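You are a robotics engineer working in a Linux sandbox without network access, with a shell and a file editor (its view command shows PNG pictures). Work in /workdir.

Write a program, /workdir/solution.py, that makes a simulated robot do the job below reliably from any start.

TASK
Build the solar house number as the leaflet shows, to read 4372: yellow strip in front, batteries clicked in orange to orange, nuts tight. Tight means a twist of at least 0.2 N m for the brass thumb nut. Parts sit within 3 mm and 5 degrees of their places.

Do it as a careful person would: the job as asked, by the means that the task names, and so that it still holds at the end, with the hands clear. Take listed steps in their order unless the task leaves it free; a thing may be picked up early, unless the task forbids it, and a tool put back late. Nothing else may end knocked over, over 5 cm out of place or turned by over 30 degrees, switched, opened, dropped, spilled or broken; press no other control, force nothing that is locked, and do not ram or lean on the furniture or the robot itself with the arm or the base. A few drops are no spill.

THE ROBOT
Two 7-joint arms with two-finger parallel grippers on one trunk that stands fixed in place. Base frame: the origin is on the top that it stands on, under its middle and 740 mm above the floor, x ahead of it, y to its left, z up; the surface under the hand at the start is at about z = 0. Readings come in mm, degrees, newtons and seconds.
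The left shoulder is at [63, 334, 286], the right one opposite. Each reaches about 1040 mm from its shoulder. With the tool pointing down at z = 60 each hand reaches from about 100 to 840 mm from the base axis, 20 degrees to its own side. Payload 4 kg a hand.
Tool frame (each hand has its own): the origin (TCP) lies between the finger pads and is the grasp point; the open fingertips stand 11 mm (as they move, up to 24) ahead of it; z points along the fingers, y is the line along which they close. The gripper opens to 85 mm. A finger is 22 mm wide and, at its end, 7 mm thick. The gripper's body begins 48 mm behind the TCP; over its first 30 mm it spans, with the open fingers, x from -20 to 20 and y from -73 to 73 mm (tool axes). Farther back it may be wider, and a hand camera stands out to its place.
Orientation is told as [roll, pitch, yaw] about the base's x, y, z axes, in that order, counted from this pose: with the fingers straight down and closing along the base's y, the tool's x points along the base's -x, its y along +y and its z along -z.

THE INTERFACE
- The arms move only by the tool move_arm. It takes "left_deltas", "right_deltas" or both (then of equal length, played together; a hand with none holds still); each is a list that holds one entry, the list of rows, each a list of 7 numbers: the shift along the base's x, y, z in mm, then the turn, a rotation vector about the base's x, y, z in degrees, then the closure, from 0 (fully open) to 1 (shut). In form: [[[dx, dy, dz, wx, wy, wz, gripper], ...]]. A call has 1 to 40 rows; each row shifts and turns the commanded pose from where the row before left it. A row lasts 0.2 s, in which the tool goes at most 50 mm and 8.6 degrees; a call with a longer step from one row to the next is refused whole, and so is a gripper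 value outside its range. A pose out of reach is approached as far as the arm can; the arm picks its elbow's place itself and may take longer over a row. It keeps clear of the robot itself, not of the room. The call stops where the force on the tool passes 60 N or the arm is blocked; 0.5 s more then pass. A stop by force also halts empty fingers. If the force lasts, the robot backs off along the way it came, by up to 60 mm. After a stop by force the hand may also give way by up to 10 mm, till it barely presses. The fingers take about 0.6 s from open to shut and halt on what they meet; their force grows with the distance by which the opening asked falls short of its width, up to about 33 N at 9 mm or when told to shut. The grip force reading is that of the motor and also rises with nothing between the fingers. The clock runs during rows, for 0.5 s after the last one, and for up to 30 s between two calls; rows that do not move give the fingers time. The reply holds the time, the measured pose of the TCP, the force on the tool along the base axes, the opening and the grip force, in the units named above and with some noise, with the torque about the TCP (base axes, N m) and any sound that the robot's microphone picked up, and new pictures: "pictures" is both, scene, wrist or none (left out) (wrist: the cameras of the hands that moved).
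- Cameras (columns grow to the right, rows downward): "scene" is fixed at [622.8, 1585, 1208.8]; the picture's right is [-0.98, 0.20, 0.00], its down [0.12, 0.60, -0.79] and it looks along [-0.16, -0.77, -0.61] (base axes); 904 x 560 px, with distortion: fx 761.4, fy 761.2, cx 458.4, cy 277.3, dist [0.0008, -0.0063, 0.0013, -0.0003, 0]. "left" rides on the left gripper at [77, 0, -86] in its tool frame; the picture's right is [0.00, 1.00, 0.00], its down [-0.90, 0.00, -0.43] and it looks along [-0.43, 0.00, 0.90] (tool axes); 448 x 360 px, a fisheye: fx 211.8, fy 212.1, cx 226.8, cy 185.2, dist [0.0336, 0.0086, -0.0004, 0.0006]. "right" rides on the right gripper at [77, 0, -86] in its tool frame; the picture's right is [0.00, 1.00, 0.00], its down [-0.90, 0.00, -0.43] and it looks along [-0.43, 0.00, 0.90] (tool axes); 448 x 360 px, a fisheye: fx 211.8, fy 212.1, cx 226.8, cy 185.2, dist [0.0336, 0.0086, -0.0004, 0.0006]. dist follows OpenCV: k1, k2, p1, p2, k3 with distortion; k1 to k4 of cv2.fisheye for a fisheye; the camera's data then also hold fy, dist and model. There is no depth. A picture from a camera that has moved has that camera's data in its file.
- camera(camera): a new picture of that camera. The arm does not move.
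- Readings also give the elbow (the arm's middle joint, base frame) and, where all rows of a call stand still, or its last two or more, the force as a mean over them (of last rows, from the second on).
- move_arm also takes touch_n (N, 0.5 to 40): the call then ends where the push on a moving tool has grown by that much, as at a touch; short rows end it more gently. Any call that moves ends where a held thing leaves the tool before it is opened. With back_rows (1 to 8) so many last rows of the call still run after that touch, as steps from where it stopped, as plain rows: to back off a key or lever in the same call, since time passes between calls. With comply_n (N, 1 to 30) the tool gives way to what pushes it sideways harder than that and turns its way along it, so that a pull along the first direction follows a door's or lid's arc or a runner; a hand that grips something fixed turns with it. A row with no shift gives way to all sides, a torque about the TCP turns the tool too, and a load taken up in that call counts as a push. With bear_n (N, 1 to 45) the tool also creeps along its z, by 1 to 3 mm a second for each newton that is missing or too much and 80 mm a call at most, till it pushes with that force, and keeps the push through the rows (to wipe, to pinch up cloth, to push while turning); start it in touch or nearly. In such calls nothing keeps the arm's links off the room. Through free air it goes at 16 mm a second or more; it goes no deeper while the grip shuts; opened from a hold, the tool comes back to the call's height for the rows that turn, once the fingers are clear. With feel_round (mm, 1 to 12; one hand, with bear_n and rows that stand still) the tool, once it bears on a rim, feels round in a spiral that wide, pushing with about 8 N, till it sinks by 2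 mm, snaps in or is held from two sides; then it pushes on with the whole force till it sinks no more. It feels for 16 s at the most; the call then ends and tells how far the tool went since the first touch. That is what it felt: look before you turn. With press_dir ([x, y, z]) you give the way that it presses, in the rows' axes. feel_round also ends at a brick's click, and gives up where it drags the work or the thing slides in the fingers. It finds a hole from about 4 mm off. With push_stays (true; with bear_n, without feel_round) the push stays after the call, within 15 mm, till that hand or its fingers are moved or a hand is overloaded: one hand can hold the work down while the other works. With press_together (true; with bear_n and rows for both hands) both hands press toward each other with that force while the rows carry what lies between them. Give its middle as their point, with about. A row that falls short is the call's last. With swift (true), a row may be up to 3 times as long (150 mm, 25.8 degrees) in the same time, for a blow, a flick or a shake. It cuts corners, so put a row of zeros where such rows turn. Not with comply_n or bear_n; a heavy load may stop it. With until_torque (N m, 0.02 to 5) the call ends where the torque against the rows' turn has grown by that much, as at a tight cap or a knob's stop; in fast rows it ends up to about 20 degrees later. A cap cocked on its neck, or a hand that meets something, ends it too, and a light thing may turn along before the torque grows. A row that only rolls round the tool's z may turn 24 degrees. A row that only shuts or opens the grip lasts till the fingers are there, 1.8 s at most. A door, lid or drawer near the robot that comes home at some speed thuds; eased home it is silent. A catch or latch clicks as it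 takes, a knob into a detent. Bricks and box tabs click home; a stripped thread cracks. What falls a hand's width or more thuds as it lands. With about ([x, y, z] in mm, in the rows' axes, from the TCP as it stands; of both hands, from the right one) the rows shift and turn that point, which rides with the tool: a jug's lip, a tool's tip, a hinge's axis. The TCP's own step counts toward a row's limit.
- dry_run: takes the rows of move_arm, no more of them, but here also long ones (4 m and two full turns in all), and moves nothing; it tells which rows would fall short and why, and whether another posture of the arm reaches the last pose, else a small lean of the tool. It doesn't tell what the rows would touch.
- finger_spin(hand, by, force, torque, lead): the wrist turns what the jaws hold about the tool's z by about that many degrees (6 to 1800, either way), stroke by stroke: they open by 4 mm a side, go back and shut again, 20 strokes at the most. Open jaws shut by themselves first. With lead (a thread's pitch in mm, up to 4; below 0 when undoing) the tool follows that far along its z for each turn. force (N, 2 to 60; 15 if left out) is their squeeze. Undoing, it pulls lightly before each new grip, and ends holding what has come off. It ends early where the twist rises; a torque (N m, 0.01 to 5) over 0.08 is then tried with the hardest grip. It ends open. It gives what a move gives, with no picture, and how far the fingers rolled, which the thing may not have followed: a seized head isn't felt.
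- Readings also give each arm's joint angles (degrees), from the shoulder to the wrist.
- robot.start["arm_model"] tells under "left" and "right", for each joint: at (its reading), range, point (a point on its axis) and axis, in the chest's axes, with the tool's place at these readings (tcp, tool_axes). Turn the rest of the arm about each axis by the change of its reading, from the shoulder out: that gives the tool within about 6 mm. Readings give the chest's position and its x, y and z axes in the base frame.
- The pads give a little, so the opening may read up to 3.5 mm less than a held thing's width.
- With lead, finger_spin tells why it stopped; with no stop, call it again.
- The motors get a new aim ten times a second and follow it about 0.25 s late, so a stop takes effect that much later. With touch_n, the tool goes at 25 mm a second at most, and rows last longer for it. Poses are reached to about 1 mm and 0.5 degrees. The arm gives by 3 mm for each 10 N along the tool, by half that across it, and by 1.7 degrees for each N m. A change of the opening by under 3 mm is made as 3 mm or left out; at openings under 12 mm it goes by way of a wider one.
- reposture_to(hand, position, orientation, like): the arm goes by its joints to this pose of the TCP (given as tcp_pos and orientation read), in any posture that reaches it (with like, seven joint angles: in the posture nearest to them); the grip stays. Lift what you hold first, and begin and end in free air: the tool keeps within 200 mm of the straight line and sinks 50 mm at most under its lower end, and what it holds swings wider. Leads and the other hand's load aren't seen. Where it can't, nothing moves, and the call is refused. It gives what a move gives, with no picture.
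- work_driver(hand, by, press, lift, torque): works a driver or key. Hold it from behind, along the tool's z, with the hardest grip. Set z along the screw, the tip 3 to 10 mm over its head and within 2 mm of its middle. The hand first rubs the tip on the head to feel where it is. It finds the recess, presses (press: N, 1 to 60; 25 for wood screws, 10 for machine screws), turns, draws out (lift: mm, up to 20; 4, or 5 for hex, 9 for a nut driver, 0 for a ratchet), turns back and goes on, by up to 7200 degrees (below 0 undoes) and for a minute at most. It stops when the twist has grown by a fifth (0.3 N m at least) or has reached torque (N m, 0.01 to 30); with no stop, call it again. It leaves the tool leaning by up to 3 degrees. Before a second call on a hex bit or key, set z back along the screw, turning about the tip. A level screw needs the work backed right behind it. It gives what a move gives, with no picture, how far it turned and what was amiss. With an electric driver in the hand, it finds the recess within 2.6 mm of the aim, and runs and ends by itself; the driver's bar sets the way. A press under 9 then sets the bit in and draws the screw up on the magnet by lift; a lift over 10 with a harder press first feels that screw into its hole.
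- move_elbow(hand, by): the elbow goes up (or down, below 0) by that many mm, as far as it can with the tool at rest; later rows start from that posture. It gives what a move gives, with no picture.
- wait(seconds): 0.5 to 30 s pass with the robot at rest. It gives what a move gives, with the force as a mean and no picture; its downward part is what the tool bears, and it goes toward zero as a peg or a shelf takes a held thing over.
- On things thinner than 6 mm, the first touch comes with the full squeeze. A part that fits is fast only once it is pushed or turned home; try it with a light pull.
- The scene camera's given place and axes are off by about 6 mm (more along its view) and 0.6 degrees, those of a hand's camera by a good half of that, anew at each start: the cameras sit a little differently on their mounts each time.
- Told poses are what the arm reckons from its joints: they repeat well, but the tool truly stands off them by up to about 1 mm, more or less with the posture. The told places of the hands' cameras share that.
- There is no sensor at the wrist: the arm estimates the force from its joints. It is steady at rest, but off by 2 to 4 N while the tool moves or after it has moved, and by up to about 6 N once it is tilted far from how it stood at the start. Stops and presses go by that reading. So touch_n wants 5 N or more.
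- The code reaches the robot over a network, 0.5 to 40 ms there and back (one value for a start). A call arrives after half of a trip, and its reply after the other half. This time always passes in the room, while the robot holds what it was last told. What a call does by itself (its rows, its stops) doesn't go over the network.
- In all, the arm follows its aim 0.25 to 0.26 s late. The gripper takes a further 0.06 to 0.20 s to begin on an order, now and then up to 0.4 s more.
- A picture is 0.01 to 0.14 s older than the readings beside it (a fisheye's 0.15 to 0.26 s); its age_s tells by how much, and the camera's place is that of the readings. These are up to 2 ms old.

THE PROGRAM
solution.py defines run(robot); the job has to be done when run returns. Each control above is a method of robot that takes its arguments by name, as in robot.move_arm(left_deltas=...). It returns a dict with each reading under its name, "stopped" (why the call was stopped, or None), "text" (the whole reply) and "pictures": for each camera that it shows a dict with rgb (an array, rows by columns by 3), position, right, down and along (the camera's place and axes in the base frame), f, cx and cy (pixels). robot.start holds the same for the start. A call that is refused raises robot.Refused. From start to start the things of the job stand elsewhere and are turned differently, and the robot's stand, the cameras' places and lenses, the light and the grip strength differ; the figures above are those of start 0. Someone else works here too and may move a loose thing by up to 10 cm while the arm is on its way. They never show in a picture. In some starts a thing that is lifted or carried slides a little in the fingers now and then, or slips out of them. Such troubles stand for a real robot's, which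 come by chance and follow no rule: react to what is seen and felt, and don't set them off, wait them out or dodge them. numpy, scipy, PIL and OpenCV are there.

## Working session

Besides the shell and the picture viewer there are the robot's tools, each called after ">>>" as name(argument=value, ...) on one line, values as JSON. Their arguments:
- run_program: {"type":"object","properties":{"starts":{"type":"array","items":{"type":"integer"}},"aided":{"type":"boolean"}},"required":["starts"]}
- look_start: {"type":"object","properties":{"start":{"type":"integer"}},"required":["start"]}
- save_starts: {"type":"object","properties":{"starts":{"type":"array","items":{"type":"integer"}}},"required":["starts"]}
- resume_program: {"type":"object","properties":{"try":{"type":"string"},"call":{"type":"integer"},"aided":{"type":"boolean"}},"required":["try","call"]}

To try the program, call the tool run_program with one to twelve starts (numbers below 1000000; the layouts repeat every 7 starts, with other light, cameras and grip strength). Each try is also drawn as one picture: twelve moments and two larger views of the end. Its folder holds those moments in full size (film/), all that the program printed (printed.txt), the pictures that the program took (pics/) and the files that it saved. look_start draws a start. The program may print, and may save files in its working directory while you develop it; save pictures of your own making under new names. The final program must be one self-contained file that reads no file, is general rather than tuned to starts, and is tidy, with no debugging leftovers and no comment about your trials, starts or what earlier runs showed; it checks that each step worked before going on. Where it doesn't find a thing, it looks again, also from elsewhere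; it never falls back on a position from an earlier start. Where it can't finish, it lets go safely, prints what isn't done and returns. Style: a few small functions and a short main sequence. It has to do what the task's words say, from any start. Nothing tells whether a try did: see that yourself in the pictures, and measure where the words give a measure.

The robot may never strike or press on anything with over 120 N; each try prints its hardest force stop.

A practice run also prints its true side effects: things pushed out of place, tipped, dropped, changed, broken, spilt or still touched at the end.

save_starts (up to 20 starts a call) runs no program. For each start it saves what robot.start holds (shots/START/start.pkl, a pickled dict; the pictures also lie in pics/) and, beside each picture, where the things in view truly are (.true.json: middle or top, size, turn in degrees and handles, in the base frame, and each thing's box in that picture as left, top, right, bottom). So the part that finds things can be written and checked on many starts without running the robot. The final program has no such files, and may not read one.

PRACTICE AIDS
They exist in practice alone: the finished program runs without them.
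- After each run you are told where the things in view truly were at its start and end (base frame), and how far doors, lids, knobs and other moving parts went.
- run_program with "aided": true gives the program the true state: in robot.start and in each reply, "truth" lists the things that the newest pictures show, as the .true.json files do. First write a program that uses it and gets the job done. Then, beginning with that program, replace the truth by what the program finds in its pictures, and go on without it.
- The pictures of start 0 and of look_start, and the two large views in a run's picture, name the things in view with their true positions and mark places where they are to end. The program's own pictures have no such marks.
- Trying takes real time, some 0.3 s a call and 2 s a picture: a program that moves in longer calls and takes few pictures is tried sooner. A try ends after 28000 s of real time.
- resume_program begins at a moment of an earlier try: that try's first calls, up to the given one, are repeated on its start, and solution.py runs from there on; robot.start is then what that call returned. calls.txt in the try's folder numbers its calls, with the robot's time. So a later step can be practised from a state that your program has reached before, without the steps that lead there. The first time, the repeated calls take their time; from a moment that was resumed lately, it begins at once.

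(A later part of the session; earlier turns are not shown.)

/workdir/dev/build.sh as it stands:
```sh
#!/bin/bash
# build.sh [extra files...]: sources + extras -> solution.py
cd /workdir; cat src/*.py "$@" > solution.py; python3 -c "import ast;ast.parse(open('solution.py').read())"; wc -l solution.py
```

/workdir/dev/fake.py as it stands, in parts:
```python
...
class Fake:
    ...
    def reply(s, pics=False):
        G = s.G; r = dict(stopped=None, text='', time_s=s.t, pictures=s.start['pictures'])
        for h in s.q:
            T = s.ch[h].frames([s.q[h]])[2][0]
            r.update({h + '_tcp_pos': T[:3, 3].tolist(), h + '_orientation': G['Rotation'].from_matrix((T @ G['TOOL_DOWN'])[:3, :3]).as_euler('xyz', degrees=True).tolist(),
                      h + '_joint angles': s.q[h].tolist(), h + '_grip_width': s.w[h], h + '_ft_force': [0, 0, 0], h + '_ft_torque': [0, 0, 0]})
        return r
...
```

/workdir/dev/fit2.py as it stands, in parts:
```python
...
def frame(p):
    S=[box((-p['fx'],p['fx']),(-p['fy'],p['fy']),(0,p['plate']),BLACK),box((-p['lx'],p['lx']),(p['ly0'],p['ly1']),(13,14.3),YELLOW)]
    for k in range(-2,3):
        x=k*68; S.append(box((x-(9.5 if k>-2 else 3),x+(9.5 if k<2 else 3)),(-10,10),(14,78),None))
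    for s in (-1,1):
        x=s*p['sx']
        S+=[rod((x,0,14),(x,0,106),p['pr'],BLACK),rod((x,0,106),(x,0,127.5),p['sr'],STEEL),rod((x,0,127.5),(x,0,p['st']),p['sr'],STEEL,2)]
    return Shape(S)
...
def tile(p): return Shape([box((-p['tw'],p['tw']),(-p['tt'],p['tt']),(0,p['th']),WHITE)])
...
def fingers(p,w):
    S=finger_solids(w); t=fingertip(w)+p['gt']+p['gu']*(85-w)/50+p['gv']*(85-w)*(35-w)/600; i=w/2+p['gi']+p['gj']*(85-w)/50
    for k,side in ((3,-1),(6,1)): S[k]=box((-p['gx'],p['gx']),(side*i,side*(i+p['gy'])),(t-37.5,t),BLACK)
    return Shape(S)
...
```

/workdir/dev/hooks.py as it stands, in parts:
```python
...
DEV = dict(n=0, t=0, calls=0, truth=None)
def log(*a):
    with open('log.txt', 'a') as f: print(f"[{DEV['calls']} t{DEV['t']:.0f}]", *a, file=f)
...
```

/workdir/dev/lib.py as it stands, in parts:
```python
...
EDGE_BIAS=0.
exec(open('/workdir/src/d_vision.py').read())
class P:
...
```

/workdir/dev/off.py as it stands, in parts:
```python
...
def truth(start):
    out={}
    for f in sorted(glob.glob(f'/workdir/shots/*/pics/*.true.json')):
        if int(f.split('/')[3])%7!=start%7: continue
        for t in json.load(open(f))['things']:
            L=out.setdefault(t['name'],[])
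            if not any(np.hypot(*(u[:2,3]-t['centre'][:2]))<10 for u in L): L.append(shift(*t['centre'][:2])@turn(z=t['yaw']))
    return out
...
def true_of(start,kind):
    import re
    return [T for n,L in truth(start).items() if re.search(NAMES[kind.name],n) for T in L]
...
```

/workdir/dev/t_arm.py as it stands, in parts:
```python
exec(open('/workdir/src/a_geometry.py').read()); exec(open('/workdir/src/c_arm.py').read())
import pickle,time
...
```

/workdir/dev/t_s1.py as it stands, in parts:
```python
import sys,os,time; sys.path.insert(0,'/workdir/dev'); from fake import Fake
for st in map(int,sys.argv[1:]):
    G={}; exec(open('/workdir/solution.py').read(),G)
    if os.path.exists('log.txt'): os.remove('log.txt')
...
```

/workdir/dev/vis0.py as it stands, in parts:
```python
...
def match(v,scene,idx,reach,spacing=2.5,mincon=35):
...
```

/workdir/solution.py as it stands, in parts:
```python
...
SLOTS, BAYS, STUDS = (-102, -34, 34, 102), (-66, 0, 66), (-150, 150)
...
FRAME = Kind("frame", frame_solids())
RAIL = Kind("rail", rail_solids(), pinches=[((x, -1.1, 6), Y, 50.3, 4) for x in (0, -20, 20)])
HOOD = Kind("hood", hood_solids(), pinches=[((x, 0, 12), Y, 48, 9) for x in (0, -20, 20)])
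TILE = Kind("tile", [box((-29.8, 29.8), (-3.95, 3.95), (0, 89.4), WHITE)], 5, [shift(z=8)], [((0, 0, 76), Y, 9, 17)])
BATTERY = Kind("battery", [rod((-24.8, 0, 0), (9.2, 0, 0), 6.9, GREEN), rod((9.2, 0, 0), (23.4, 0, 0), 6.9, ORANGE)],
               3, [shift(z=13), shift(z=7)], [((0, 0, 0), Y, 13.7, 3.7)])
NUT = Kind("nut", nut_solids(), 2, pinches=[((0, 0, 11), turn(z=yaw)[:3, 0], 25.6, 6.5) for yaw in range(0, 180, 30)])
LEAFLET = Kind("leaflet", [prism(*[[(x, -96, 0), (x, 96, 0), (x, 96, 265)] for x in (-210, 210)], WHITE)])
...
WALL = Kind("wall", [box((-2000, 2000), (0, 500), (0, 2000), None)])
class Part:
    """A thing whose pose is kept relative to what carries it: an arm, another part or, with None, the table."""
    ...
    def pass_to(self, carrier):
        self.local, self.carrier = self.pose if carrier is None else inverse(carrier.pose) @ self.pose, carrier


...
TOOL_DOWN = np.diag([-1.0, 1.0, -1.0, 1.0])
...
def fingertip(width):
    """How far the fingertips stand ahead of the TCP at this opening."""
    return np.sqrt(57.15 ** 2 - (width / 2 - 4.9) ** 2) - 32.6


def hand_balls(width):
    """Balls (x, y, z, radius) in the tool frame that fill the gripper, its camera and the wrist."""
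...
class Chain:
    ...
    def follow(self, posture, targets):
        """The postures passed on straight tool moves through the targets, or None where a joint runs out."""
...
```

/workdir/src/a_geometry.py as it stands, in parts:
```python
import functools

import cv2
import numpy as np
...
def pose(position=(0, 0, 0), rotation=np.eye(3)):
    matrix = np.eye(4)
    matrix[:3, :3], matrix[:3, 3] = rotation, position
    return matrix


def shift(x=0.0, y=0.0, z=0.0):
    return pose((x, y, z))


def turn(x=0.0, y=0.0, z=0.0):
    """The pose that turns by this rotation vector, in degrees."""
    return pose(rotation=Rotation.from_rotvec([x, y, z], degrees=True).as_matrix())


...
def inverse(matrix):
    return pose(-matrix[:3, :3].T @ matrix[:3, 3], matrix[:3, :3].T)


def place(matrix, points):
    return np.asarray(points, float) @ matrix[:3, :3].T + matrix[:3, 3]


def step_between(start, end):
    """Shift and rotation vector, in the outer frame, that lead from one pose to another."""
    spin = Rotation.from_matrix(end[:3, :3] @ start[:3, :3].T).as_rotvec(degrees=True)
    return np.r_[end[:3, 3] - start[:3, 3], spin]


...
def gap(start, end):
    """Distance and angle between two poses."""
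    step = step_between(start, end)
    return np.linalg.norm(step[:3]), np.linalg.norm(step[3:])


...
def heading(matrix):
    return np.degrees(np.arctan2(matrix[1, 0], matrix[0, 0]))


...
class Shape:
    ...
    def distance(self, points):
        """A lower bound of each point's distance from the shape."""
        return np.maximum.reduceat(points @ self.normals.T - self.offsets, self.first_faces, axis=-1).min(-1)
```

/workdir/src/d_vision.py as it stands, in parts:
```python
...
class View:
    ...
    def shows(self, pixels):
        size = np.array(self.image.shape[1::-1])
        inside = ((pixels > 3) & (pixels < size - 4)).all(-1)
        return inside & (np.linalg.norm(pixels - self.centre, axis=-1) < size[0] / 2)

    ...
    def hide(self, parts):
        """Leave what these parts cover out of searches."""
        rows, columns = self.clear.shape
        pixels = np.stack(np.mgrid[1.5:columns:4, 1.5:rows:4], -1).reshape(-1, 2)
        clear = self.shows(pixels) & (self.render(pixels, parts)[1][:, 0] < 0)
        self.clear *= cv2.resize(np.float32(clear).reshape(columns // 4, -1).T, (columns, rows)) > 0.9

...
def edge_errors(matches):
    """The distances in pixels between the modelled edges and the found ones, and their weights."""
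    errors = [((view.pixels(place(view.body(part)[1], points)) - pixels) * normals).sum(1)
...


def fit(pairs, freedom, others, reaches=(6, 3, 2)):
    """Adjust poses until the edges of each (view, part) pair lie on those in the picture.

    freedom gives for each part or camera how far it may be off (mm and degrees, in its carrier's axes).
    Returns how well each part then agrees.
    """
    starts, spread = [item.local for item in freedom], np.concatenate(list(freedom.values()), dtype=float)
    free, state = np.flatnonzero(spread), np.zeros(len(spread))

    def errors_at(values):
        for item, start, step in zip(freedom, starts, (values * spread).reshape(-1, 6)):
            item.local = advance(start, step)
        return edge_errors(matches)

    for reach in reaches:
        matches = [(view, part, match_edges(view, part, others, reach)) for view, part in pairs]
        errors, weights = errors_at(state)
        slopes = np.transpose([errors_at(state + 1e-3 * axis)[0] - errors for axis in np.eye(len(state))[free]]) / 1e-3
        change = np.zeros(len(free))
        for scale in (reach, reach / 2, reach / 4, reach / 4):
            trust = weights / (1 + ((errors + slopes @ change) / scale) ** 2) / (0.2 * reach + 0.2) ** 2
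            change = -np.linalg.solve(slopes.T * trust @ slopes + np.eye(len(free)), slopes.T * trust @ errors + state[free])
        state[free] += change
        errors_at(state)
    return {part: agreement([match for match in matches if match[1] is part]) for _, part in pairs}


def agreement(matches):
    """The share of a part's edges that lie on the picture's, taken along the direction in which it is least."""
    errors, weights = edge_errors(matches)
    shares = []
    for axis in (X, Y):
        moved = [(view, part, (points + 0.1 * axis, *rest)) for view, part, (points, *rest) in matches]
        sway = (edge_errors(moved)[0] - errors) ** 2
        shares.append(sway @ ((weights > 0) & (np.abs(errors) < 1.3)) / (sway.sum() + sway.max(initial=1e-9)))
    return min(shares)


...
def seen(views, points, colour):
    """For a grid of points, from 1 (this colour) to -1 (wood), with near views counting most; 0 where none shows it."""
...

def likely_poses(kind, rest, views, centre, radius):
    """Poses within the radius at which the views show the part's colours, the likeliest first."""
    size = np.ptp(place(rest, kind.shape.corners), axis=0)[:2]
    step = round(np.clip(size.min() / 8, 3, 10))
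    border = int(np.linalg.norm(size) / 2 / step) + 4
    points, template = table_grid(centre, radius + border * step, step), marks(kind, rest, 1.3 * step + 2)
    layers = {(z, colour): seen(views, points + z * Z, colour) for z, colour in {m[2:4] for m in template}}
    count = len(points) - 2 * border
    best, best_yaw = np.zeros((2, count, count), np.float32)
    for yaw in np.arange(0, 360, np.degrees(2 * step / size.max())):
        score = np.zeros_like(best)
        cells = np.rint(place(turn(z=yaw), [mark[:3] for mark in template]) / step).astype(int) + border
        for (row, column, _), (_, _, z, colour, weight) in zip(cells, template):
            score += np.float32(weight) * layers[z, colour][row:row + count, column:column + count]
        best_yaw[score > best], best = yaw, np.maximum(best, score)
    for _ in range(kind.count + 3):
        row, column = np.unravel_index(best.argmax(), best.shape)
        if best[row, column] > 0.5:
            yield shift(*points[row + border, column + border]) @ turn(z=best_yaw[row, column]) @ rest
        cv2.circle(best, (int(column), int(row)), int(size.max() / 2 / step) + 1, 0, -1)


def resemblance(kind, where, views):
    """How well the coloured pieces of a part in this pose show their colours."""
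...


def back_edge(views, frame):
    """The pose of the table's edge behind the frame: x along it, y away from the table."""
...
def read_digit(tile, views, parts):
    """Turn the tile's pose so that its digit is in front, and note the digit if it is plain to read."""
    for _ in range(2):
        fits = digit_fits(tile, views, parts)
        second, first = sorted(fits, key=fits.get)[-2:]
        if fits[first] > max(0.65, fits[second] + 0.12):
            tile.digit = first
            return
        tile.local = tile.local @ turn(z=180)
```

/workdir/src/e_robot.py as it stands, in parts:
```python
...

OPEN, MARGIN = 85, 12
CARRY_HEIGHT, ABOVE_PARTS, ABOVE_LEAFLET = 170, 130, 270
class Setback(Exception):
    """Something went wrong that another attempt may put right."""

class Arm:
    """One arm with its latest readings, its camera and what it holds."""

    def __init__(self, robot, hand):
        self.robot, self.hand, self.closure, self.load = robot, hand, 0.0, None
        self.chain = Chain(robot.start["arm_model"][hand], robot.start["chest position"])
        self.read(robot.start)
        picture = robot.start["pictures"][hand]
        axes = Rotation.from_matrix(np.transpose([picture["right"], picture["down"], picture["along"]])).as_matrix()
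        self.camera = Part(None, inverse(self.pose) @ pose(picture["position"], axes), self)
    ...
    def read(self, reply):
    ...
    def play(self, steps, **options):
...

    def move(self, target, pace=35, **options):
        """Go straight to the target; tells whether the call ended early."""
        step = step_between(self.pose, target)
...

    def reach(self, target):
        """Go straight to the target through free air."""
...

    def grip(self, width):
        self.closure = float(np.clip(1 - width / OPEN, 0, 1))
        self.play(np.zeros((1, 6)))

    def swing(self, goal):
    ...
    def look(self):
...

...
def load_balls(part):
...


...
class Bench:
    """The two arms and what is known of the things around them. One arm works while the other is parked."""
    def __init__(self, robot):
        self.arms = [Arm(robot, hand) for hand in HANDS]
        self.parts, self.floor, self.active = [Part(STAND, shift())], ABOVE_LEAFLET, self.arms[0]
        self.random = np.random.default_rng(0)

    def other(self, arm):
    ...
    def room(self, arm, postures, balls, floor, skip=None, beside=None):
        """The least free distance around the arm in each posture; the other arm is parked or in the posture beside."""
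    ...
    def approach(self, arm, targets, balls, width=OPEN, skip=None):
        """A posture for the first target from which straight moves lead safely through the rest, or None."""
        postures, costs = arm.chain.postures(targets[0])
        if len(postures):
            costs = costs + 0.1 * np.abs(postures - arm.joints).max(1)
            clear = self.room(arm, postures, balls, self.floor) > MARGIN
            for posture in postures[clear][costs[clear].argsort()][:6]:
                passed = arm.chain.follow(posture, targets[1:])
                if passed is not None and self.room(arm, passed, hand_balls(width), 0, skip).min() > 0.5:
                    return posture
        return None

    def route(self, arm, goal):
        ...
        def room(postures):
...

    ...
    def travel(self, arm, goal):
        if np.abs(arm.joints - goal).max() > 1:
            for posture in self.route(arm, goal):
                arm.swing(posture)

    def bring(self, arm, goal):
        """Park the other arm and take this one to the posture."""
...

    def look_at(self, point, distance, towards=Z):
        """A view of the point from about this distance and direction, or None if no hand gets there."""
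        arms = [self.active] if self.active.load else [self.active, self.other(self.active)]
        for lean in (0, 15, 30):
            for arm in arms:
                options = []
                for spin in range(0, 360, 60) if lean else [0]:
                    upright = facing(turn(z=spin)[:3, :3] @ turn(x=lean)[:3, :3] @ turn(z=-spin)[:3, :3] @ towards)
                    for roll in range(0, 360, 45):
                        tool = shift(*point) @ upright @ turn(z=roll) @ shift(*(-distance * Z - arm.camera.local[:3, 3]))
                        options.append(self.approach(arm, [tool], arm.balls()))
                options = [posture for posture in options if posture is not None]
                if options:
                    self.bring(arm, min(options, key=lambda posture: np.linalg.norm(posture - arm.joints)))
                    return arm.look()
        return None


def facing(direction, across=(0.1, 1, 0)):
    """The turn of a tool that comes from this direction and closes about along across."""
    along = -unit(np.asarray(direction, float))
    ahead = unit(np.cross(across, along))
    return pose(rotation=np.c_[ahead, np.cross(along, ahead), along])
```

```bash
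cd /workdir; python3 - <<'E'
p='/workdir/src/d_vision.py'; s=open(p).read()
s=s.replace("def agreement(matches):","def agreement(matches, tolerance):")
s=s.replace("(np.abs(errors) < 1.3)","(np.abs(errors) < tolerance)")
s=s.replace("agreement([match for match in matches if match[1] is part])","agreement([match for match in matches if match[1] is part], 0.65 * reach)")
s=s.replace('''taken along the direction in which it is least."""
    errors, weights = edge_errors(matches)
''','''in the direction where it is least; nan if hidden."""
    errors, weights = edge_errors(matches)
    if len(errors) < 8:
        return np.nan
''')
s=s.replace("def likely_poses(kind, rest, views, centre, radius):","def likely_poses(kind, rest, views, centre, radius, least):")
s=s.replace("if best[row, column] > 0.5:","if best[row, column] > least:")
s=s.replace("fits[second] + 0.12","fits[second] + 0.08")
open(p,'w').write(s)

p='/workdir/src/e_robot.py'; s=open(p).read()
s=s.replace('''    def grip(self, width):
        self.closure = float(np.clip(1 - width / OPEN, 0, 1))
        self.play(np.zeros((1, 6)))
''','''    def settle(self, target):
        """Go to the target and correct what the arm falls short sideways."""
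        for _ in range(3):
            self.reach(target)
            if np.linalg.norm((target - self.pose)[:2, 3]) < 0.35:
                return

    def touch_down(self, target, force):
        """Go down toward the target till the hand presses with this force; returns how far above it that is."""
        for _ in range(3):
            before = self.pose[2, 3]
            if not self.move(shift(z=-4 - 0.4 * force) @ target, touch_n=force):
                raise Setback("nothing was there to touch")
            if min(before - self.pose[2, 3], self.pose[2, 3] - target[2, 3]) < 1.5:
                break
        return self.pose[2, 3] - target[2, 3]

    def aim_jaws(self, width):
        """Set the opening for the next move."""
        self.closure = float(np.clip(1 - width / OPEN, 0, 1))

    def grip(self, width):
        self.aim_jaws(width)
        self.play(np.zeros((1, 6)))
''')
s=s.replace('''        self.random = np.random.default_rng(0)
''','''        self.frame, self.last_seen, self.random = None, {}, np.random.default_rng(0)
''')
s=s.replace('''"""A posture for the first target from which straight moves lead safely through the rest, or None."""''','''"""Cost and posture at the first target from which straight moves lead safely through the rest; inf if none."""''')
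s=s.replace('''            clear = self.room(arm, postures, balls, self.floor) > MARGIN
            for posture in postures[clear][costs[clear].argsort()][:6]:
                passed = arm.chain.follow(posture, targets[1:])
                if passed is not None and self.room(arm, passed, hand_balls(width), 0, skip).min() > 0.5:
                    return posture
        return None
''','''            clear = self.room(arm, postures, balls, self.floor) > MARGIN
            for index in [index for index in costs.argsort() if clear[index]][:5]:
                passed = arm.chain.follow(postures[index], targets[1:])
                if passed is not None and self.room(arm, passed, hand_balls(width), 0, skip).min() > 0.5:
                    return costs[index], postures[index]
        return np.inf, None
''')
s=s.replace('''        if np.abs(arm.joints - goal).max() > 1:
''','''        if np.ptp(arm.chain.balls([arm.joints, goal], arm.balls())[0], axis=0).max() > 10:
''')
a=s.index("    def look_at"); b=s.index("def facing")
s=s[:a]+'''    def look_at(self, point, towards, distance=340):
        """A view of the point from about this direction, or None if no hand gets there."""
        arms = [self.active] if self.active.load else self.arms
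        for lean in (0, 18):
            options = []
            for arm, spin, roll in itertools.product(arms, range(0, 360, 90) if lean else [0], range(0, 360, 45)):
                camera = shift(*point) @ facing(towards) @ turn(z=spin) @ turn(x=lean) @ turn(z=roll) @ shift(z=-distance)
                cost, posture = self.approach(arm, [camera @ shift(*-arm.camera.local[:3, 3])], arm.balls())
                options.append((cost + SWITCH_COST * (arm is not self.active), arm, posture))
            cost, arm, posture = min(options, key=lambda option: option[0])
            if cost < np.inf:
                self.bring(arm, posture)
                return arm.look()
        return None


'''+s[b:]
s=s.replace("OPEN, MARGIN = 85, 12","OPEN, MARGIN, SWITCH_COST = 85, 12, 30")
open(p,'w').write(s)
p='/workdir/src/a_geometry.py'; s=open(p).read()
s=s.replace("import functools\n","import functools\nimport itertools\n"); open(p,'w').write(s)
E
cat > src/f_look.py <<'E'


# ---------------------------------------------------------------- keeping track of things

def parts_of(bench, kind):
    return [part for part in bench.parts if part.kind is kind]


def loose(bench, kind):
    return [part for part in parts_of(bench, kind) if part.carrier is None]


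def forget(bench, part):
    bench.parts.remove(part)
    bench.last_seen[part.kind] = part.pose[:3, 3]


def on_table(kind, spread):
    """The freedom of a part that rests somewhere within this many mm."""
    return spread, spread, 0, 0, 0, 0 if kind is NUT else spread * 150 / np.ptp(kind.shape.bounds[:, 0])


def identify(kind, rests, views, centre, radius, others, rough=False):
    """The parts of this kind whose colours and edges the views show within the radius."""
    found = []
    for rest in rests:
        for guess in likely_poses(kind, rest, views, centre, radius, 0.5 if rough else 1.25):
            part = Part(kind, guess)
            for _ in range(2):
                share = fit([(view, part) for view in views], {part: on_table(kind, 8)}, others + found,
                            (12, 8, 5) if rough else (6, 4, 2))[part]
                turned = shift(*part.pose[:3, 3]) @ turn(z=180) @ pose(rotation=part.pose[:3, :3])
                if rough and kind is LEAFLET or resemblance(kind, turned, views) < resemblance(kind, part.pose, views) + 0.1:
                    break
                part.local = turned
            if share > 0.5 and all(gap(part.pose, other.pose)[0] > 0.9 * np.ptp(kind.shape.bounds[:, 1]) for other in found):
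                found.append(part)
    return found


def spot(bench, kind, views, centre, radius, rough=False):
    """Bring up to date which loose parts of this kind lie within the radius."""
    for part in loose(bench, kind):
        if np.abs(part.pose[:2, 3] - centre[:2]).max() < radius:
            forget(bench, part)
    for view in views:
        view.hide(bench.parts)
    found = identify(kind, kind.rests, views, centre, radius, bench.parts, rough)[:kind.count - len(parts_of(bench, kind))]
    bench.parts += found
    for part in found:
        bench.last_seen[kind] = part.pose[:3, 3]
        if kind is TILE:
            read_digit(part, views, bench.parts)
    return found


def calibrate(bench, views):
    """Measure how the cameras sit on the hands, from the finger pads and the long parts."""
    parts = [part for kind in (FRAME, RAIL, HOOD) for part in loose(bench, kind)]
    freedom = {part: on_table(part.kind, 5) for part in parts} | {arm.camera: (4, 4, 6, 0.6, 0.6, 0.6) for arm in bench.arms}
    fit([(view, part) for view in views for part in parts + [view.arm]], freedom, bench.parts, (8, 5, 3, 2))


def look_round(bench, arm):
    """Views in four directions from above where the hand stands."""
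    start = arm.joints
    for angle in np.arange(0, 360, 90) * -np.sign(start[6]):
        bench.travel(arm, start + np.r_[np.zeros(6), angle])
        yield arm.look()


def choose_parking(arm, wall):
    """Pick the folded posture farthest round to the arm's own side that keeps off the wall."""
    for angle in np.arange(-40, 111, 10) * np.sign(arm.chain.shoulder[1]):
        tool = shift(*arm.chain.shoulder[:2], 430) @ turn(z=angle + 180) @ shift(x=-200) @ TOOL_DOWN
        postures, costs = arm.chain.postures(tool)
        centres, radii = arm.chain.balls(postures[[costs.argmin()]], hand_balls(OPEN))
        if (wall.kind.shape.distance(place(inverse(wall.pose), centres)) - radii).min() < 4 * MARGIN:
            return
        arm.parked = postures[costs.argmin()]


def survey(bench):
    """Find the frame, the things to keep clear of and as much of the kit as shows."""
    for arm in bench.arms:
        arm.reach(shift(z=max(0, 360 - arm.pose[2, 3])) @ arm.pose)
    views = [view for arm in bench.arms for view in look_round(bench, arm)]
    for y in (0, 150, -150, None):
        for arm in bench.arms:
            arm.parked = arm.joints
        if spot(bench, FRAME, views, (300, 0), 650, rough=True):
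            bench.frame = loose(bench, FRAME)[0]
            calibrate(bench, views)
            if spot(bench, LEAFLET, views, place(bench.frame.pose, (0, 250, 0)), 250, rough=True):
                break
        if y is None:
            raise Setback("the frame and the leaflet were not found")
        if bench.look_at((300, y, 0), Z, 460):
            views += look_round(bench, bench.active)
    for kind in (HOOD, RAIL, TILE, BATTERY, NUT):
        spot(bench, kind, views, bench.frame.pose[:3, 3], 700)
        if kind is RAIL:
            calibrate(bench, views)
    wall = Part(WALL, back_edge(views, bench.frame.pose) @ shift(y=-15))
    bench.parts.append(wall)
    bench.floor = ABOVE_PARTS
    for arm in bench.arms:
        choose_parking(arm, wall)


def vantages(bench, kind):
    """Points to look at and directions to look from, beginning where such a part was last seen."""
    front = -bench.frame.pose[:3, 1]
    start = np.r_[bench.last_seen.get(kind, bench.frame.pose[:3, 3])[:2], 0]
    points = place(bench.frame.pose, [(x, y, 0) for x in range(-500, 501, 250) for y in (-330, -110, 110)])
    points = points[np.linalg.norm(points - start, axis=1).argsort()]
    slants = (0.7, 0.4, -0.7) if kind is TILE else (0, 0.4, -0.4)
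    yield from [(start, Z + slant * front) for slant in slants]
    yield from [(point, Z + slants[0] * front) for point in points]


def find(bench, kind, digit):
    """The loose parts of this kind and digit; looks from one place after another while none is known."""
    for point, towards in vantages(bench, kind):
        wanted = [part for part in loose(bench, kind) if part.digit == digit]
        if wanted:
            return wanted
        view = bench.look_at(point, towards)
        if view:
            spot(bench, kind, [view], point, 260)
    raise Missing(f"no loose {kind.name} was found")


def track_loose(bench, arm, part, spread):
    """Measure a loose part anew; if it is gone, all parts of its kind are looked for again."""
    if not fit([(arm.look(), part)], {part: on_table(part.kind, spread)}, bench.parts, (5, 3, 2))[part] > 0.55:
        for other in [other for other in loose(bench, part.kind) if other is not part] + [part]:
            forget(bench, other)
        raise Setback(f"the {part.kind.name} is no longer where it was")


def stack(bench):
    """The frame and the long parts that are on it."""
    return [bench.frame] + [part for part in bench.parts if part.carrier is bench.frame and part.kind in (RAIL, HOOD)]


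def track_frame(bench, view, spread):
    """Measure the frame anew, and search for it if it has been moved."""
    parts, before = stack(bench), [part.local for part in stack(bench)]
    freedom = {part: (0.4, 0.4, 0.2, 0, 0, 0.15) for part in parts} | {bench.frame: on_table(FRAME, spread)}
    if not fit([(view, part) for part in parts], freedom, bench.parts, (5, 3, 2))[parts[-1]] < 0.55:
        return
    for part, local in zip(parts, before):
        part.local = local
    top = parts[-1]
    for point, towards in itertools.islice(vantages(bench, FRAME), 6):
        view = bench.look_at(point, towards, 420)
        if view:
            others = [part for part in bench.parts if part.carrier is None and part is not bench.frame]
            view.hide(others)
            for found in identify(top.kind, [shift(z=top.pose[2, 3])], [view], point, 200, others):
                options = [found.pose @ turn(z=angle) @ inverse(top.pose) @ bench.frame.pose for angle in (0, 180)]
                bench.frame.local = min(options, key=lambda option: gap(option, bench.frame.pose)[1])
                bench.last_seen[FRAME] = bench.frame.pose[:3, 3]
                raise Setback("the frame has been moved")
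    raise Missing("the frame was not found again")


def track_load(bench, view):
    """Measure how the held part sits in the fingers."""
    load = view.arm.load
    start = load.local
    freedom = np.array([2, 0.3, 1.5, 0, 3, 0]) + [0, 0, 0, 0.4, 0, 0.4] * np.array(load.kind not in (BATTERY, NUT))
    for slack, reaches in ((1, (6, 4, 2)), (3, (20, 12, 7, 4, 2))):
        if not fit([(view, load)], {load: freedom * [slack, 1, slack, 1, slack, 1]}, bench.parts, reaches)[load] < 0.55:
            return
        load.local = start
    raise Setback(f"the {load.kind.name} sits badly in the fingers")
E
cat > src/g_job.py <<'E'


# ---------------------------------------------------------------- handling parts

LEANS = (0, -10, 10, -20, 20, -32, 32, -45, 45)
OFFSETS = ((0, 0), (0, 0), (1.3, 0), (-1.3, 0), (0, 1.3), (0, -1.3))
STROKE, TIGHT = 280, 0.32


def grips(part):
    """Ways to pinch the part from above, the plainest first: cost, lean, tool pose in the part's frame and width."""
    options = []
    for (point, across, width, bite), side, lean in itertools.product(part.kind.pinches, (1, -1), LEANS):
        across, angle = side * part.pose[:3, :3] @ across, np.radians(lean)
        if abs(across[2]) < 0.4:
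            depth = (bite - 10 * abs(np.sin(angle))) / np.cos(angle) - fingertip(width)
            tool = shift(*place(part.pose, point)) @ facing(Z - across[2] * across, across) @ turn(y=lean) @ shift(z=depth)
            options.append((3 * abs(lean) + 2 * abs(point[0]), lean, inverse(part.pose) @ tool, width))
    return sorted(options, key=lambda option: option[0])


def raised(kind, where):
    """The part's pose when lifted straight up to be carried."""
    return shift(z=max(CARRY_HEIGHT - place(where, kind.shape.corners)[:, 2].min(), 0)) @ where


def way_down(bench, arm, kind, grip, width, goal, screwed):
    """Cost, posture above the goal and the goal as the part is turned there, for setting down a part in this grip."""
    balls, options = np.r_[hand_balls(width), load_balls(Part(kind, inverse(grip)))], []
    for angle, aside in itertools.product(range(0, 360, 45) if kind is NUT else [0], (-105, 105) if kind in (RAIL, HOOD) else [0]):
        turned = goal @ turn(z=angle)
        way = [raised(kind, turned) @ shift(y=aside), raised(kind, turned), turned]
        way += [turned @ turn(z=-share * STROKE) for share in (0.5, 1) if screwed]
        options.append((*bench.approach(arm, [where @ grip for where in way], balls, width + 12, arm.load), turned))
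    return min(options, key=lambda option: option[0])


def choose_grip(bench, part, goals, screwed=False):
    """The easiest arm and grip for taking the part to one of the goals: arm, grip, width, posture, goal; or None."""
    best, least = None, np.inf
    for (cost, lean, grip, width), arm in itertools.product(grips(part), bench.arms):
        cost += SWITCH_COST * (arm is not bench.active)
        if cost < least - 15 and not (screwed and lean):
            way = [raised(part.kind, part.pose) @ grip, part.pose @ grip]
            taking, posture = bench.approach(arm, way, hand_balls(OPEN), width + 18, part)
            for goal in goals if cost + taking < least else ():
                total = cost + taking + way_down(bench, arm, part.kind, grip, width, goal, screwed)[0]
                if total < least:
                    best, least = (arm, grip, width, posture, goal), total
                    break
    return best


def pick(bench, part, arm, grip, width, posture):
    arm.grip(OPEN)
    bench.bring(arm, posture)
    track_loose(bench, arm, part, 4)
    arm.aim_jaws(width + 18)
    arm.reach(shift(z=45) @ part.pose @ grip)
    track_loose(bench, arm, part, 2)
    arm.move(part.pose @ grip, touch_n=12)
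    error = inverse(arm.pose) @ part.pose @ grip
    if np.linalg.norm(error[:3, 3]) > 2.5:
        raise Setback(f"the fingers did not get down round the {part.kind.name}")
    arm.grip(0)
    if abs(arm.width - width) > 3:
        forget(bench, part)
        raise Setback(f"the fingers missed the {part.kind.name}")
    part.local, part.carrier, arm.load = shift(error[0, 3], 0, error[2, 3]) @ inverse(grip), arm, part
    rise(arm)


def rise(arm):
    """Go straight up, clear of the parts."""
    low = place(arm.load.pose, arm.load.kind.shape.corners)[:, 2].min() if arm.load else arm.pose[2, 3] - 25
    if low < CARRY_HEIGHT - 5:
        arm.reach(shift(z=CARRY_HEIGHT - low) @ arm.pose)


def let_go(arm, carrier):
    part, arm.load = arm.load, None
    part.pass_to(carrier)
    arm.grip(arm.width + 12)


def carry(bench, goal, screwed=False):
    """Take the held part to above the goal; returns the goal as the part is turned there."""
    arm = bench.active
    cost, posture, goal = way_down(bench, arm, arm.load.kind, inverse(arm.load.local), float(arm.width), goal, screwed)
    if cost == np.inf:
        raise Setback(f"the {arm.load.kind.name} cannot be set down in this grip")
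    bench.bring(arm, posture)
    return goal


def holding(arm, where):
    """The tool pose that puts the held part there."""
    return where @ inverse(arm.load.local)


def spare_places(bench, part):
    """Places on the table that the rail and the hood have left bare."""
    others = [other for other in bench.parts if other is not part]
    places = [bare @ shift(x) for bare in bench.bare for x in ((0,) if part.kind in (RAIL, HOOD) else (0, -70, 70, -130, 130))]
    return [where for where in places
            if all(other.kind.shape.distance(place(inverse(other.pose), where[:3, 3])) > 50 for other in others)]


def put_down(bench, goal):
    arm = bench.active
    goal = carry(bench, goal)
    track_load(bench, arm.look())
    arm.reach(holding(arm, shift(z=25) @ goal))
    arm.touch_down(holding(arm, goal), 8)
    part = arm.load
    let_go(arm, None)
    part.local = goal
    rise(arm)


def fetch(bench, step):
    """Get a part for this step into a hand, putting it down on the way if it needs another grip."""
    goal, screwed = step.goal(bench), step.kind is NUT
    for _ in range(2):
        part = min(find(bench, step.kind, step.digit), key=lambda part: gap(part.pose, goal)[0])
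        if part.kind is HOOD and gap(part.pose, goal)[1] > 90:
            part.local = part.local @ turn(z=180)
        plan = choose_grip(bench, part, [goal], screwed)
        if plan:
            if part.kind in (RAIL, HOOD):
                bench.bare.append(part.pose)
            return pick(bench, part, *plan[:4])
        places = [where for where in spare_places(bench, part) if choose_grip(bench, Part(part.kind, where), [goal], screwed)]
        plan = choose_grip(bench, part, places)
        if not plan:
            break
        pick(bench, part, *plan[:4])
        put_down(bench, plan[4])
    raise Missing(f"the {step.kind.name} is out of reach")


# ---------------------------------------------------------------- the steps of the leaflet

def lower_in(bench, step, entry, home, force=10):
    """Line the held part up, entry mm above its seat, and lower it till it rests less than home mm above it."""
    arm = bench.active
    turned = inverse(step.goal(bench)) @ carry(bench, step.goal(bench), step.kind is NUT)
    view = arm.look()
    track_load(bench, view)
    track_frame(bench, view, 4)
    arm.reach(holding(arm, raised(step.kind, step.goal(bench) @ turned)))
    for offset in OFFSETS:
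        arm.reach(holding(arm, shift(z=entry + 14) @ step.goal(bench) @ turned))
        view = arm.look()
        track_load(bench, view)
        if step.kind not in (RAIL, HOOD):
            track_frame(bench, view, 1.5)
        target = holding(arm, step.goal(bench) @ shift(*offset) @ turned)
        arm.settle(shift(z=entry + 4) @ target)
        if arm.touch_down(target, force) < home:
            return target
        arm.reach(shift(z=entry + 6 + target[2, 3] - arm.pose[2, 3]) @ arm.pose)
    raise Setback(f"the {step.kind.name} does not go in")


def leave_seated(bench, step):
    part = bench.active.load
    let_go(bench.active, step.base(bench))
    part.local = step.seat
    return part


def slot_in(bench, step):
    """Tiles slide down between the posts, the rail and the hood over the studs."""
    lower_in(bench, step, {TILE: 66, RAIL: 23, HOOD: 13}[step.kind], 2.5)
    leave_seated(bench, step)


def click_in(bench, step):
    """Set a battery between its contacts and press it into the clips."""
    arm = bench.active
    target = lower_in(bench, step, 12, 8.5, 8)
    arm.touch_down(target, 38)
    battery = leave_seated(bench, step)
    arm.reach(shift(z=25) @ arm.pose)
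    arm.grip(0)
    heights = []
    for x in (-11, 11):
        on_top = shift(*place(battery.pose, (x, 0, 6.9))) @ facing(Z, arm.pose[:3, 1]) @ shift(z=-fingertip(0))
        arm.reach(shift(z=14) @ on_top)
        heights.append(arm.touch_down(on_top, 38))
        arm.reach(shift(z=14) @ on_top)
    if max(heights) > 2:
        battery.pass_to(None)
        raise Setback("the battery did not click in")


def screw_on(bench, step):
    """Start a nut on its stud, run it down stroke by stroke and tighten it."""
    arm = bench.active
    target = lower_in(bench, step, 6, 9, 6)
    arm.play(np.zeros((3, 6)), bear_n=10, feel_round=3)
    rows = np.tile([0, 0, 0, 0, 0, -STROKE / 14], (14, 1))
    arm.play(rows, bear_n=8)
    leave_seated(bench, step)
    for _ in range(8):
        arm.play(-rows)
        arm.grip(22)
        arm.play(rows + [0, 0, -STROKE / 360 / 14, 0, 0, 0], until_torque=0.15)
        if arm.reply["stopped"]:
            break
        arm.grip(36)
    for _ in range(3):
        arm.read(arm.robot.finger_spin(hand=arm.hand, by=180, torque=TIGHT, lead=1))
        if arm.reply["stopped"]:
            return


class Step:
    """One part to be fitted: what it is, on which part it is seated, where, and how."""

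    def __init__(self, name, kind, base_kind, seat, action, digit=None):
        self.name, self.kind, self.base_kind, self.seat, self.action, self.digit = name, kind, base_kind, seat, action, digit

    def base(self, bench):
        return parts_of(bench, self.base_kind)[0]

    def goal(self, bench):
        return self.base(bench).pose @ self.seat


STEPS = [*[Step(f"tile {digit}", TILE, FRAME, shift(x, 0, 14), slot_in, digit) for x, digit in zip(SLOTS, "4372")],
         Step("rail", RAIL, FRAME, shift(z=106), slot_in),
         *[Step(f"battery {n}", BATTERY, RAIL, shift(x, 0, 18), click_in) for n, x in enumerate(BAYS, 1)],
         Step("hood", HOOD, FRAME, shift(z=117), slot_in),
         *[Step(f"nut {n}", NUT, FRAME, shift(x, 0, 123), screw_on) for n, x in enumerate(STUDS, 1)]]


def recover(bench):
    """After a setback, come up clear of the parts."""
    arm = bench.active
    if arm.load and arm.width < 4:
        forget(bench, arm.load)
        arm.load = None
    if not arm.load:
        arm.grip(arm.width + 12)
    rise(arm)


def carry_out(bench, step):
    for attempt in range(8):
        try:
            if attempt:
                recover(bench)
            if not bench.active.load:
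                fetch(bench, step)
            step.action(bench, step)
            return rise(bench.active)
        except Setback as setback:
            reason = setback
    raise Missing(reason)


def run(robot):
    bench, remaining = Bench(robot), list(STEPS)
    try:
        survey(bench)
        while remaining:
            carry_out(bench, remaining[0])
            remaining.pop(0)
    except (Setback, Missing) as reason:
        print(f"Not done: {', '.join(step.name for step in remaining)} ({reason})")
E
python3 - <<'E'
p='/workdir/src/e_robot.py'; s=open(p).read()
s=s.replace('''class Arm:
''','''class Missing(Exception):
    """The job cannot go on."""


class Arm:
''')
s=s.replace("self.frame, self.last_seen, self.random = None, {}, np","self.frame, self.last_seen, self.bare, self.random = None, {}, [], np")
open(p,'w').write(s)
E
cat >> dev/hooks.py <<'E'
def _true(part):
    """Error against the truth, where the aided run tells it."""
    T = [t for t in DEV['truth'] or [] if part.kind.name in t['name'] and 'rack' not in t['name']]
    if not T or not isinstance(part, Part): return ''
    sh = part.kind.shape; c = place(part.pose, [0, 0, {'frame': 64.5, 'rail': 11, 'hood': 12, 'tile': 45, 'battery': 0, 'nut': 8}.get(part.kind.name, 0)])
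    t = min(T, key=lambda t: np.linalg.norm(c - t['centre'])); R = turn(z=t['yaw'])[:3, :3]
    return 'err %s yaw %.1f tilt %s' % (((c - t['centre']) @ R).round(1), (heading(part.pose) - t['yaw'] + 90) % 180 - 90, t['tilt'])
_fit = fit
def fit(pairs, freedom, others, reaches=(6, 3, 2)):
    before = {p: p.local for p in freedom}; r = _fit(pairs, freedom, others, reaches)
    if len({v for v, _ in pairs}) == 1 or len(freedom) > 1:
        log('fit v%d' % pairs[0][0].number, ' ; '.join('%s %.2f d%s %s' % (p.kind.name if p.kind else 'cam', r.get(p, -1), step_between(before[p], p.local).round(1), _true(p) if p.kind else '') for p in freedom))
    return r
_spot = spot
def spot(bench, kind, views, centre, radius, rough=False):
    r = _spot(bench, kind, views, centre, radius, rough); log('spot', kind.name, [(p.pose[:2, 3].round().tolist(), round(heading(p.pose)), p.digit) for p in r]); return r
_carry_out = carry_out
def carry_out(bench, step):
    log('=====', step.name); return _carry_out(bench, step)
_pick = pick
def pick(bench, part, arm, grip, width, posture):
    log('pick', part.kind.name, arm.hand, 'lean %.0f' % np.degrees(np.arccos(np.clip(-(part.pose @ grip)[2, 2], -1, 1))), posture.round()); return _pick(bench, part, arm, grip, width, posture)
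_touch = Arm.touch_down
def _dev_touch(self, target, force):
    e = (self.pose - target)[:2, 3]; r = _touch(self, target, force); log('touch', force, 'height %.2f' % r, 'aside before', e, 'after', (self.pose - target)[:2, 3], 'f', self.force); return r
Arm.touch_down = _dev_touch
E
cat > dev/t_plan.py <<'E'
"""Planner-only dry run with the fake robot and true poses."""
import sys,os,time,re; sys.path.insert(0,'/workdir/dev'); from fake import Fake; import off
os.chdir('/tmp/w')
EDGE={0:(-45,578),1:(-45,533),2:(0,684),3:(0,777),4:(0,737),5:(0,787),6:(0,782)}
for st in map(int,sys.argv[1:]):
    if os.path.exists('log.txt'): os.remove('log.txt')
    G={}; exec(open('/workdir/solution.py').read(),G); globals().update({k:v for k,v in G.items() if not k.startswith('__')})
    r=Fake(G,st); b=Bench(r); t=time.time()
    for k in (FRAME,LEAFLET,HOOD,RAIL,TILE,BATTERY,NUT): b.parts+=[Part(k,T@k.rests[0]) for T in off.true_of(st,k)]
    for p in parts_of(b,TILE): p.digit=dict(four='4',three='3',seven='7',two='2',five='5')[[n for n,L in off.truth(st).items() if gap(L[0],p.pose)[0]<9][0].split()[1]]
    b.frame=b.parts[1]; a,d=EDGE[st%7]; wall=Part(WALL,turn(z=a-90)@shift(y=d-15)); b.parts.append(wall); b.floor=ABOVE_PARTS
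    for arm in b.arms: arm.reach(shift(z=60)@arm.pose); choose_parking(arm,wall)
    for n in ('track_loose','track_load','track_frame'): G[n]=lambda *a:None
    Arm.look=lambda s:None; Arm.touch_down=lambda s,T,f:(s.reach(T),0)[1]
    def fpick(bench,part,arm,grip,width,posture):
        g=Arm.grip; Arm.grip=lambda s,w:g(s,w or width); r.hold[arm.hand]=0
        try: G['_p'](bench,part,arm,grip,width,posture)
        finally: Arm.grip=g
    G['_p']=G['pick']; G['pick']=fpick; r.finger_spin=lambda **k:dict(r.reply(),stopped='x')
    try:
        for s in STEPS: carry_out(b,s)
    except Missing as e: print('MISSING',e)
    L=open('log.txt').read().split('\n'); print('start',st,'cpu %.0f'%(time.time()-t),'robot %.0f'%r.t,'parked',[a.parked[0].round() for a in b.arms],'vias',[int(x) for x in re.findall(r'vias (\d)',' '.join(L))])
    print('   ',' | '.join(l.split('] ',1)[1].replace('pick ','').split(' [')[0] for l in L if 'pick' in l or 'SETBACK' in l))
E
dev/build.sh dev/hooks.py; python3 dev/t_plan.py 0 1 2 3 4 5 6
```

```text
1354 solution.py
start 0 cpu 192 robot 442 parked [np.float64(-110.0), np.float64(-0.0)] vias [0, 0, 0, 0, 0, 0, 0, 0, 0, 0, 0, 0, 0, 0, 0, 0, 0, 0, 1, 0, 0, 0, 0, 0, 0, 0, 1, 1, 0]
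    tile left lean 0 | tile left lean 0 | tile left lean 0 | tile left lean 0 | rail right lean 0 | battery right lean 0 | battery right lean 0 | battery left lean 20 | hood left lean 0 | nut right lean 0 | nut left lean 0 | nut left lean 0
FAKE: move falls short right [ 62.  56.  -0.  43.   3.  72. -16.]
MISSING no loose battery was found
start 1 cpu 78 robot 619 parked [np.float64(-110.0), np.float64(20.0)] vias [0, 0, 0, 0, 0, 0, 0, 0, 0, 0, 0, 0, 1, 1, 0, 0, 0, 0, 0, 1, 0, 0, 0, 0, 0, 0, 0, 0, 0, 0, 0, 0, 0, 1, 2, 1, 1, 0, 0, 0, 0, 0, 0, 0, 0, 0, 0, 0, 0, 0, 1, 1, 2, 1, 0, 0, 0, 0, 0, 0, 0, 0, 0, 0, 0, 0, 0, 1, 1, 1, 1, 0, 0, 0, 0, 0, 0, 0, 0, 0, 0, 0, 0, 0, 1, 1, 1, 1, 0, 2]
    tile left lean 0 | tile left lean 0 | tile left lean 0 | tile left lean 0 | rail right lean 10 | battery right lean 10 | SETBACK the arm was held up | battery left lean 20 | battery right lean 0 | SETBACK no free way for the arm | SETBACK no free way for the arm | SETBACK no free way for the arm
MISSING the battery is out of reach
start 2 cpu 12 robot 196 parked [np.float64(-110.0), np.float64(-110.0)] vias [0, 0, 0, 0, 1, 0, 0, 0, 0, 0, 0, 0, 0, 2, 1, 2, 2]
    tile left lean 0 | tile right lean 10 | tile left lean 0 | tile left lean 0 | rail left lean 0 | battery left lean 0 | battery left lean 32
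FAKE: move falls short left [-65.  14. -46. 131.  16.  40. 166.]
FAKE: move falls short left [-65.  14. -46. 131.  16.  40. 166.]
FAKE: move falls short left [-65.  14. -46. 131.  16.  40. 166.]
FAKE: move falls short left [-65.  14. -46. 131.  16.  40. 166.]
FAKE: move falls short left [-65.  14. -46. 131.  16.  40. 166.]
FAKE: move falls short left [-65.  14. -46. 131.  16.  40. 166.]
FAKE: move falls short left [-65.  14. -46. 131.  16.  40. 166.]
FAKE: move falls short left [-65.  14. -46. 131.  16.  40. 166.]
MISSING the arm was held up
start 3 cpu 18 robot 325 parked [np.float64(-110.0), np.float64(-110.0)] vias [0, 0, 0, 0, 0, 0, 0, 0, 0, 1, 1, 0, 0, 0, 0, 0, 0, 0, 1, 0, 1]
    tile left lean 0 | tile left lean 0 | tile left lean 0 | tile left lean 0 | rail left lean 45 | battery left lean 0 | battery left lean 0 | battery left lean 0 | hood left lean 0 | nut left lean 0 | SETBACK the arm was held up | SETBACK the arm was held up | SETBACK the arm was held up | SETBACK the arm was held up | SETBACK the arm was held up | SETBACK the arm was held up | SETBACK the arm was held up | SETBACK the arm was held up
MISSING the tile is out of reach
start 4 cpu 2 robot 66 parked [np.float64(-110.0), np.float64(-110.0)] vias [0, 0, 0, 0, 0, 0, 0]
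    tile left lean 0 | tile left lean 10 | tile left lean 0
FAKE: move falls short left [-67.  33. -66. 120.  39.  53. 167.]
FAKE: move falls short left [-67.  33. -66. 120.  39.  53. 167.]
FAKE: move falls short left [-67.  33. -66. 120.  39.  53. 167.]
FAKE: move falls short left [-67.  33. -66. 120.  39.  53. 167.]
FAKE: move falls short left [-67.  33. -66. 120.  39.  53. 167.]
FAKE: move falls short left [-67.  33. -66. 120.  39.  53. 167.]
FAKE: move falls short left [-67.  33. -66. 120.  39.  53. 167.]
FAKE: move falls short left [-67.  33. -66. 120.  39.  53. 167.]
MISSING the arm was held up
start 5 cpu 20 robot 344 parked [np.float64(-110.0), np.float64(-110.0)] vias [0, 0, 0, 0, 0, 0, 0, 0, 0, 0, 0, 1, 0, 0, 0, 0, 0, 0, 0, 0, 0, 0, 1]
    tile left lean 0 | tile left lean 10 | tile left lean 0 | tile left lean 0 | rail right lean 32 | battery left lean 0 | battery left lean 0 | battery left lean 0 | hood left lean 0 | nut left lean 0 | SETBACK the arm was held up | SETBACK the arm was held up | SETBACK the arm was held up | SETBACK the arm was held up | SETBACK the arm was held up | SETBACK the arm was held up | SETBACK the arm was held up | SETBACK the arm was held up
FAKE: move falls short left [ 35.  15.   2. 123.  -1.  42. -72.]
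FAKE: move falls short left [ 35.  15.   2. 123.  -1.  42. -72.]
FAKE: move falls short left [ 35.  15.   2. 123.  -1.  42. -72.]
FAKE: move falls short left [ 35.  15.   2. 123.  -1.  42. -72.]
FAKE: move falls short left [ 35.  15.   2. 123.  -1.  42. -72.]
FAKE: move falls short left [ 35.  15.   2. 123.  -1.  42. -72.]
FAKE: move falls short left [ 35.  15.   2. 123.  -1.  42. -72.]
FAKE: move falls short left [ 35.  15.   2. 123.  -1.  42. -72.]
FAKE: move falls short left [ 35.  15.   2. 123.  -1.  42. -72.]
FAKE: move falls short left [ 35.  15.   2. 123.  -1.  42. -72.]
FAKE: move falls short left [ 35.  15.   2. 123.  -1.  42. -72.]
start 6 cpu 20 robot 433 parked [np.float64(-110.0), np.float64(-110.0)] vias [0, 0, 0, 0, 0, 0, 0, 0, 0, 0, 0, 0, 0, 0, 0, 0, 0, 0, 0, 0, 0, 0, 1, 0, 0]
    tile left lean 0 | tile left lean 0 | tile left lean 0 | tile left lean 0 | rail right lean 20 | battery left lean 0 | battery left lean 0 | battery left lean 0 | hood left lean 0 | nut left lean 0 | nut left lean 0
```

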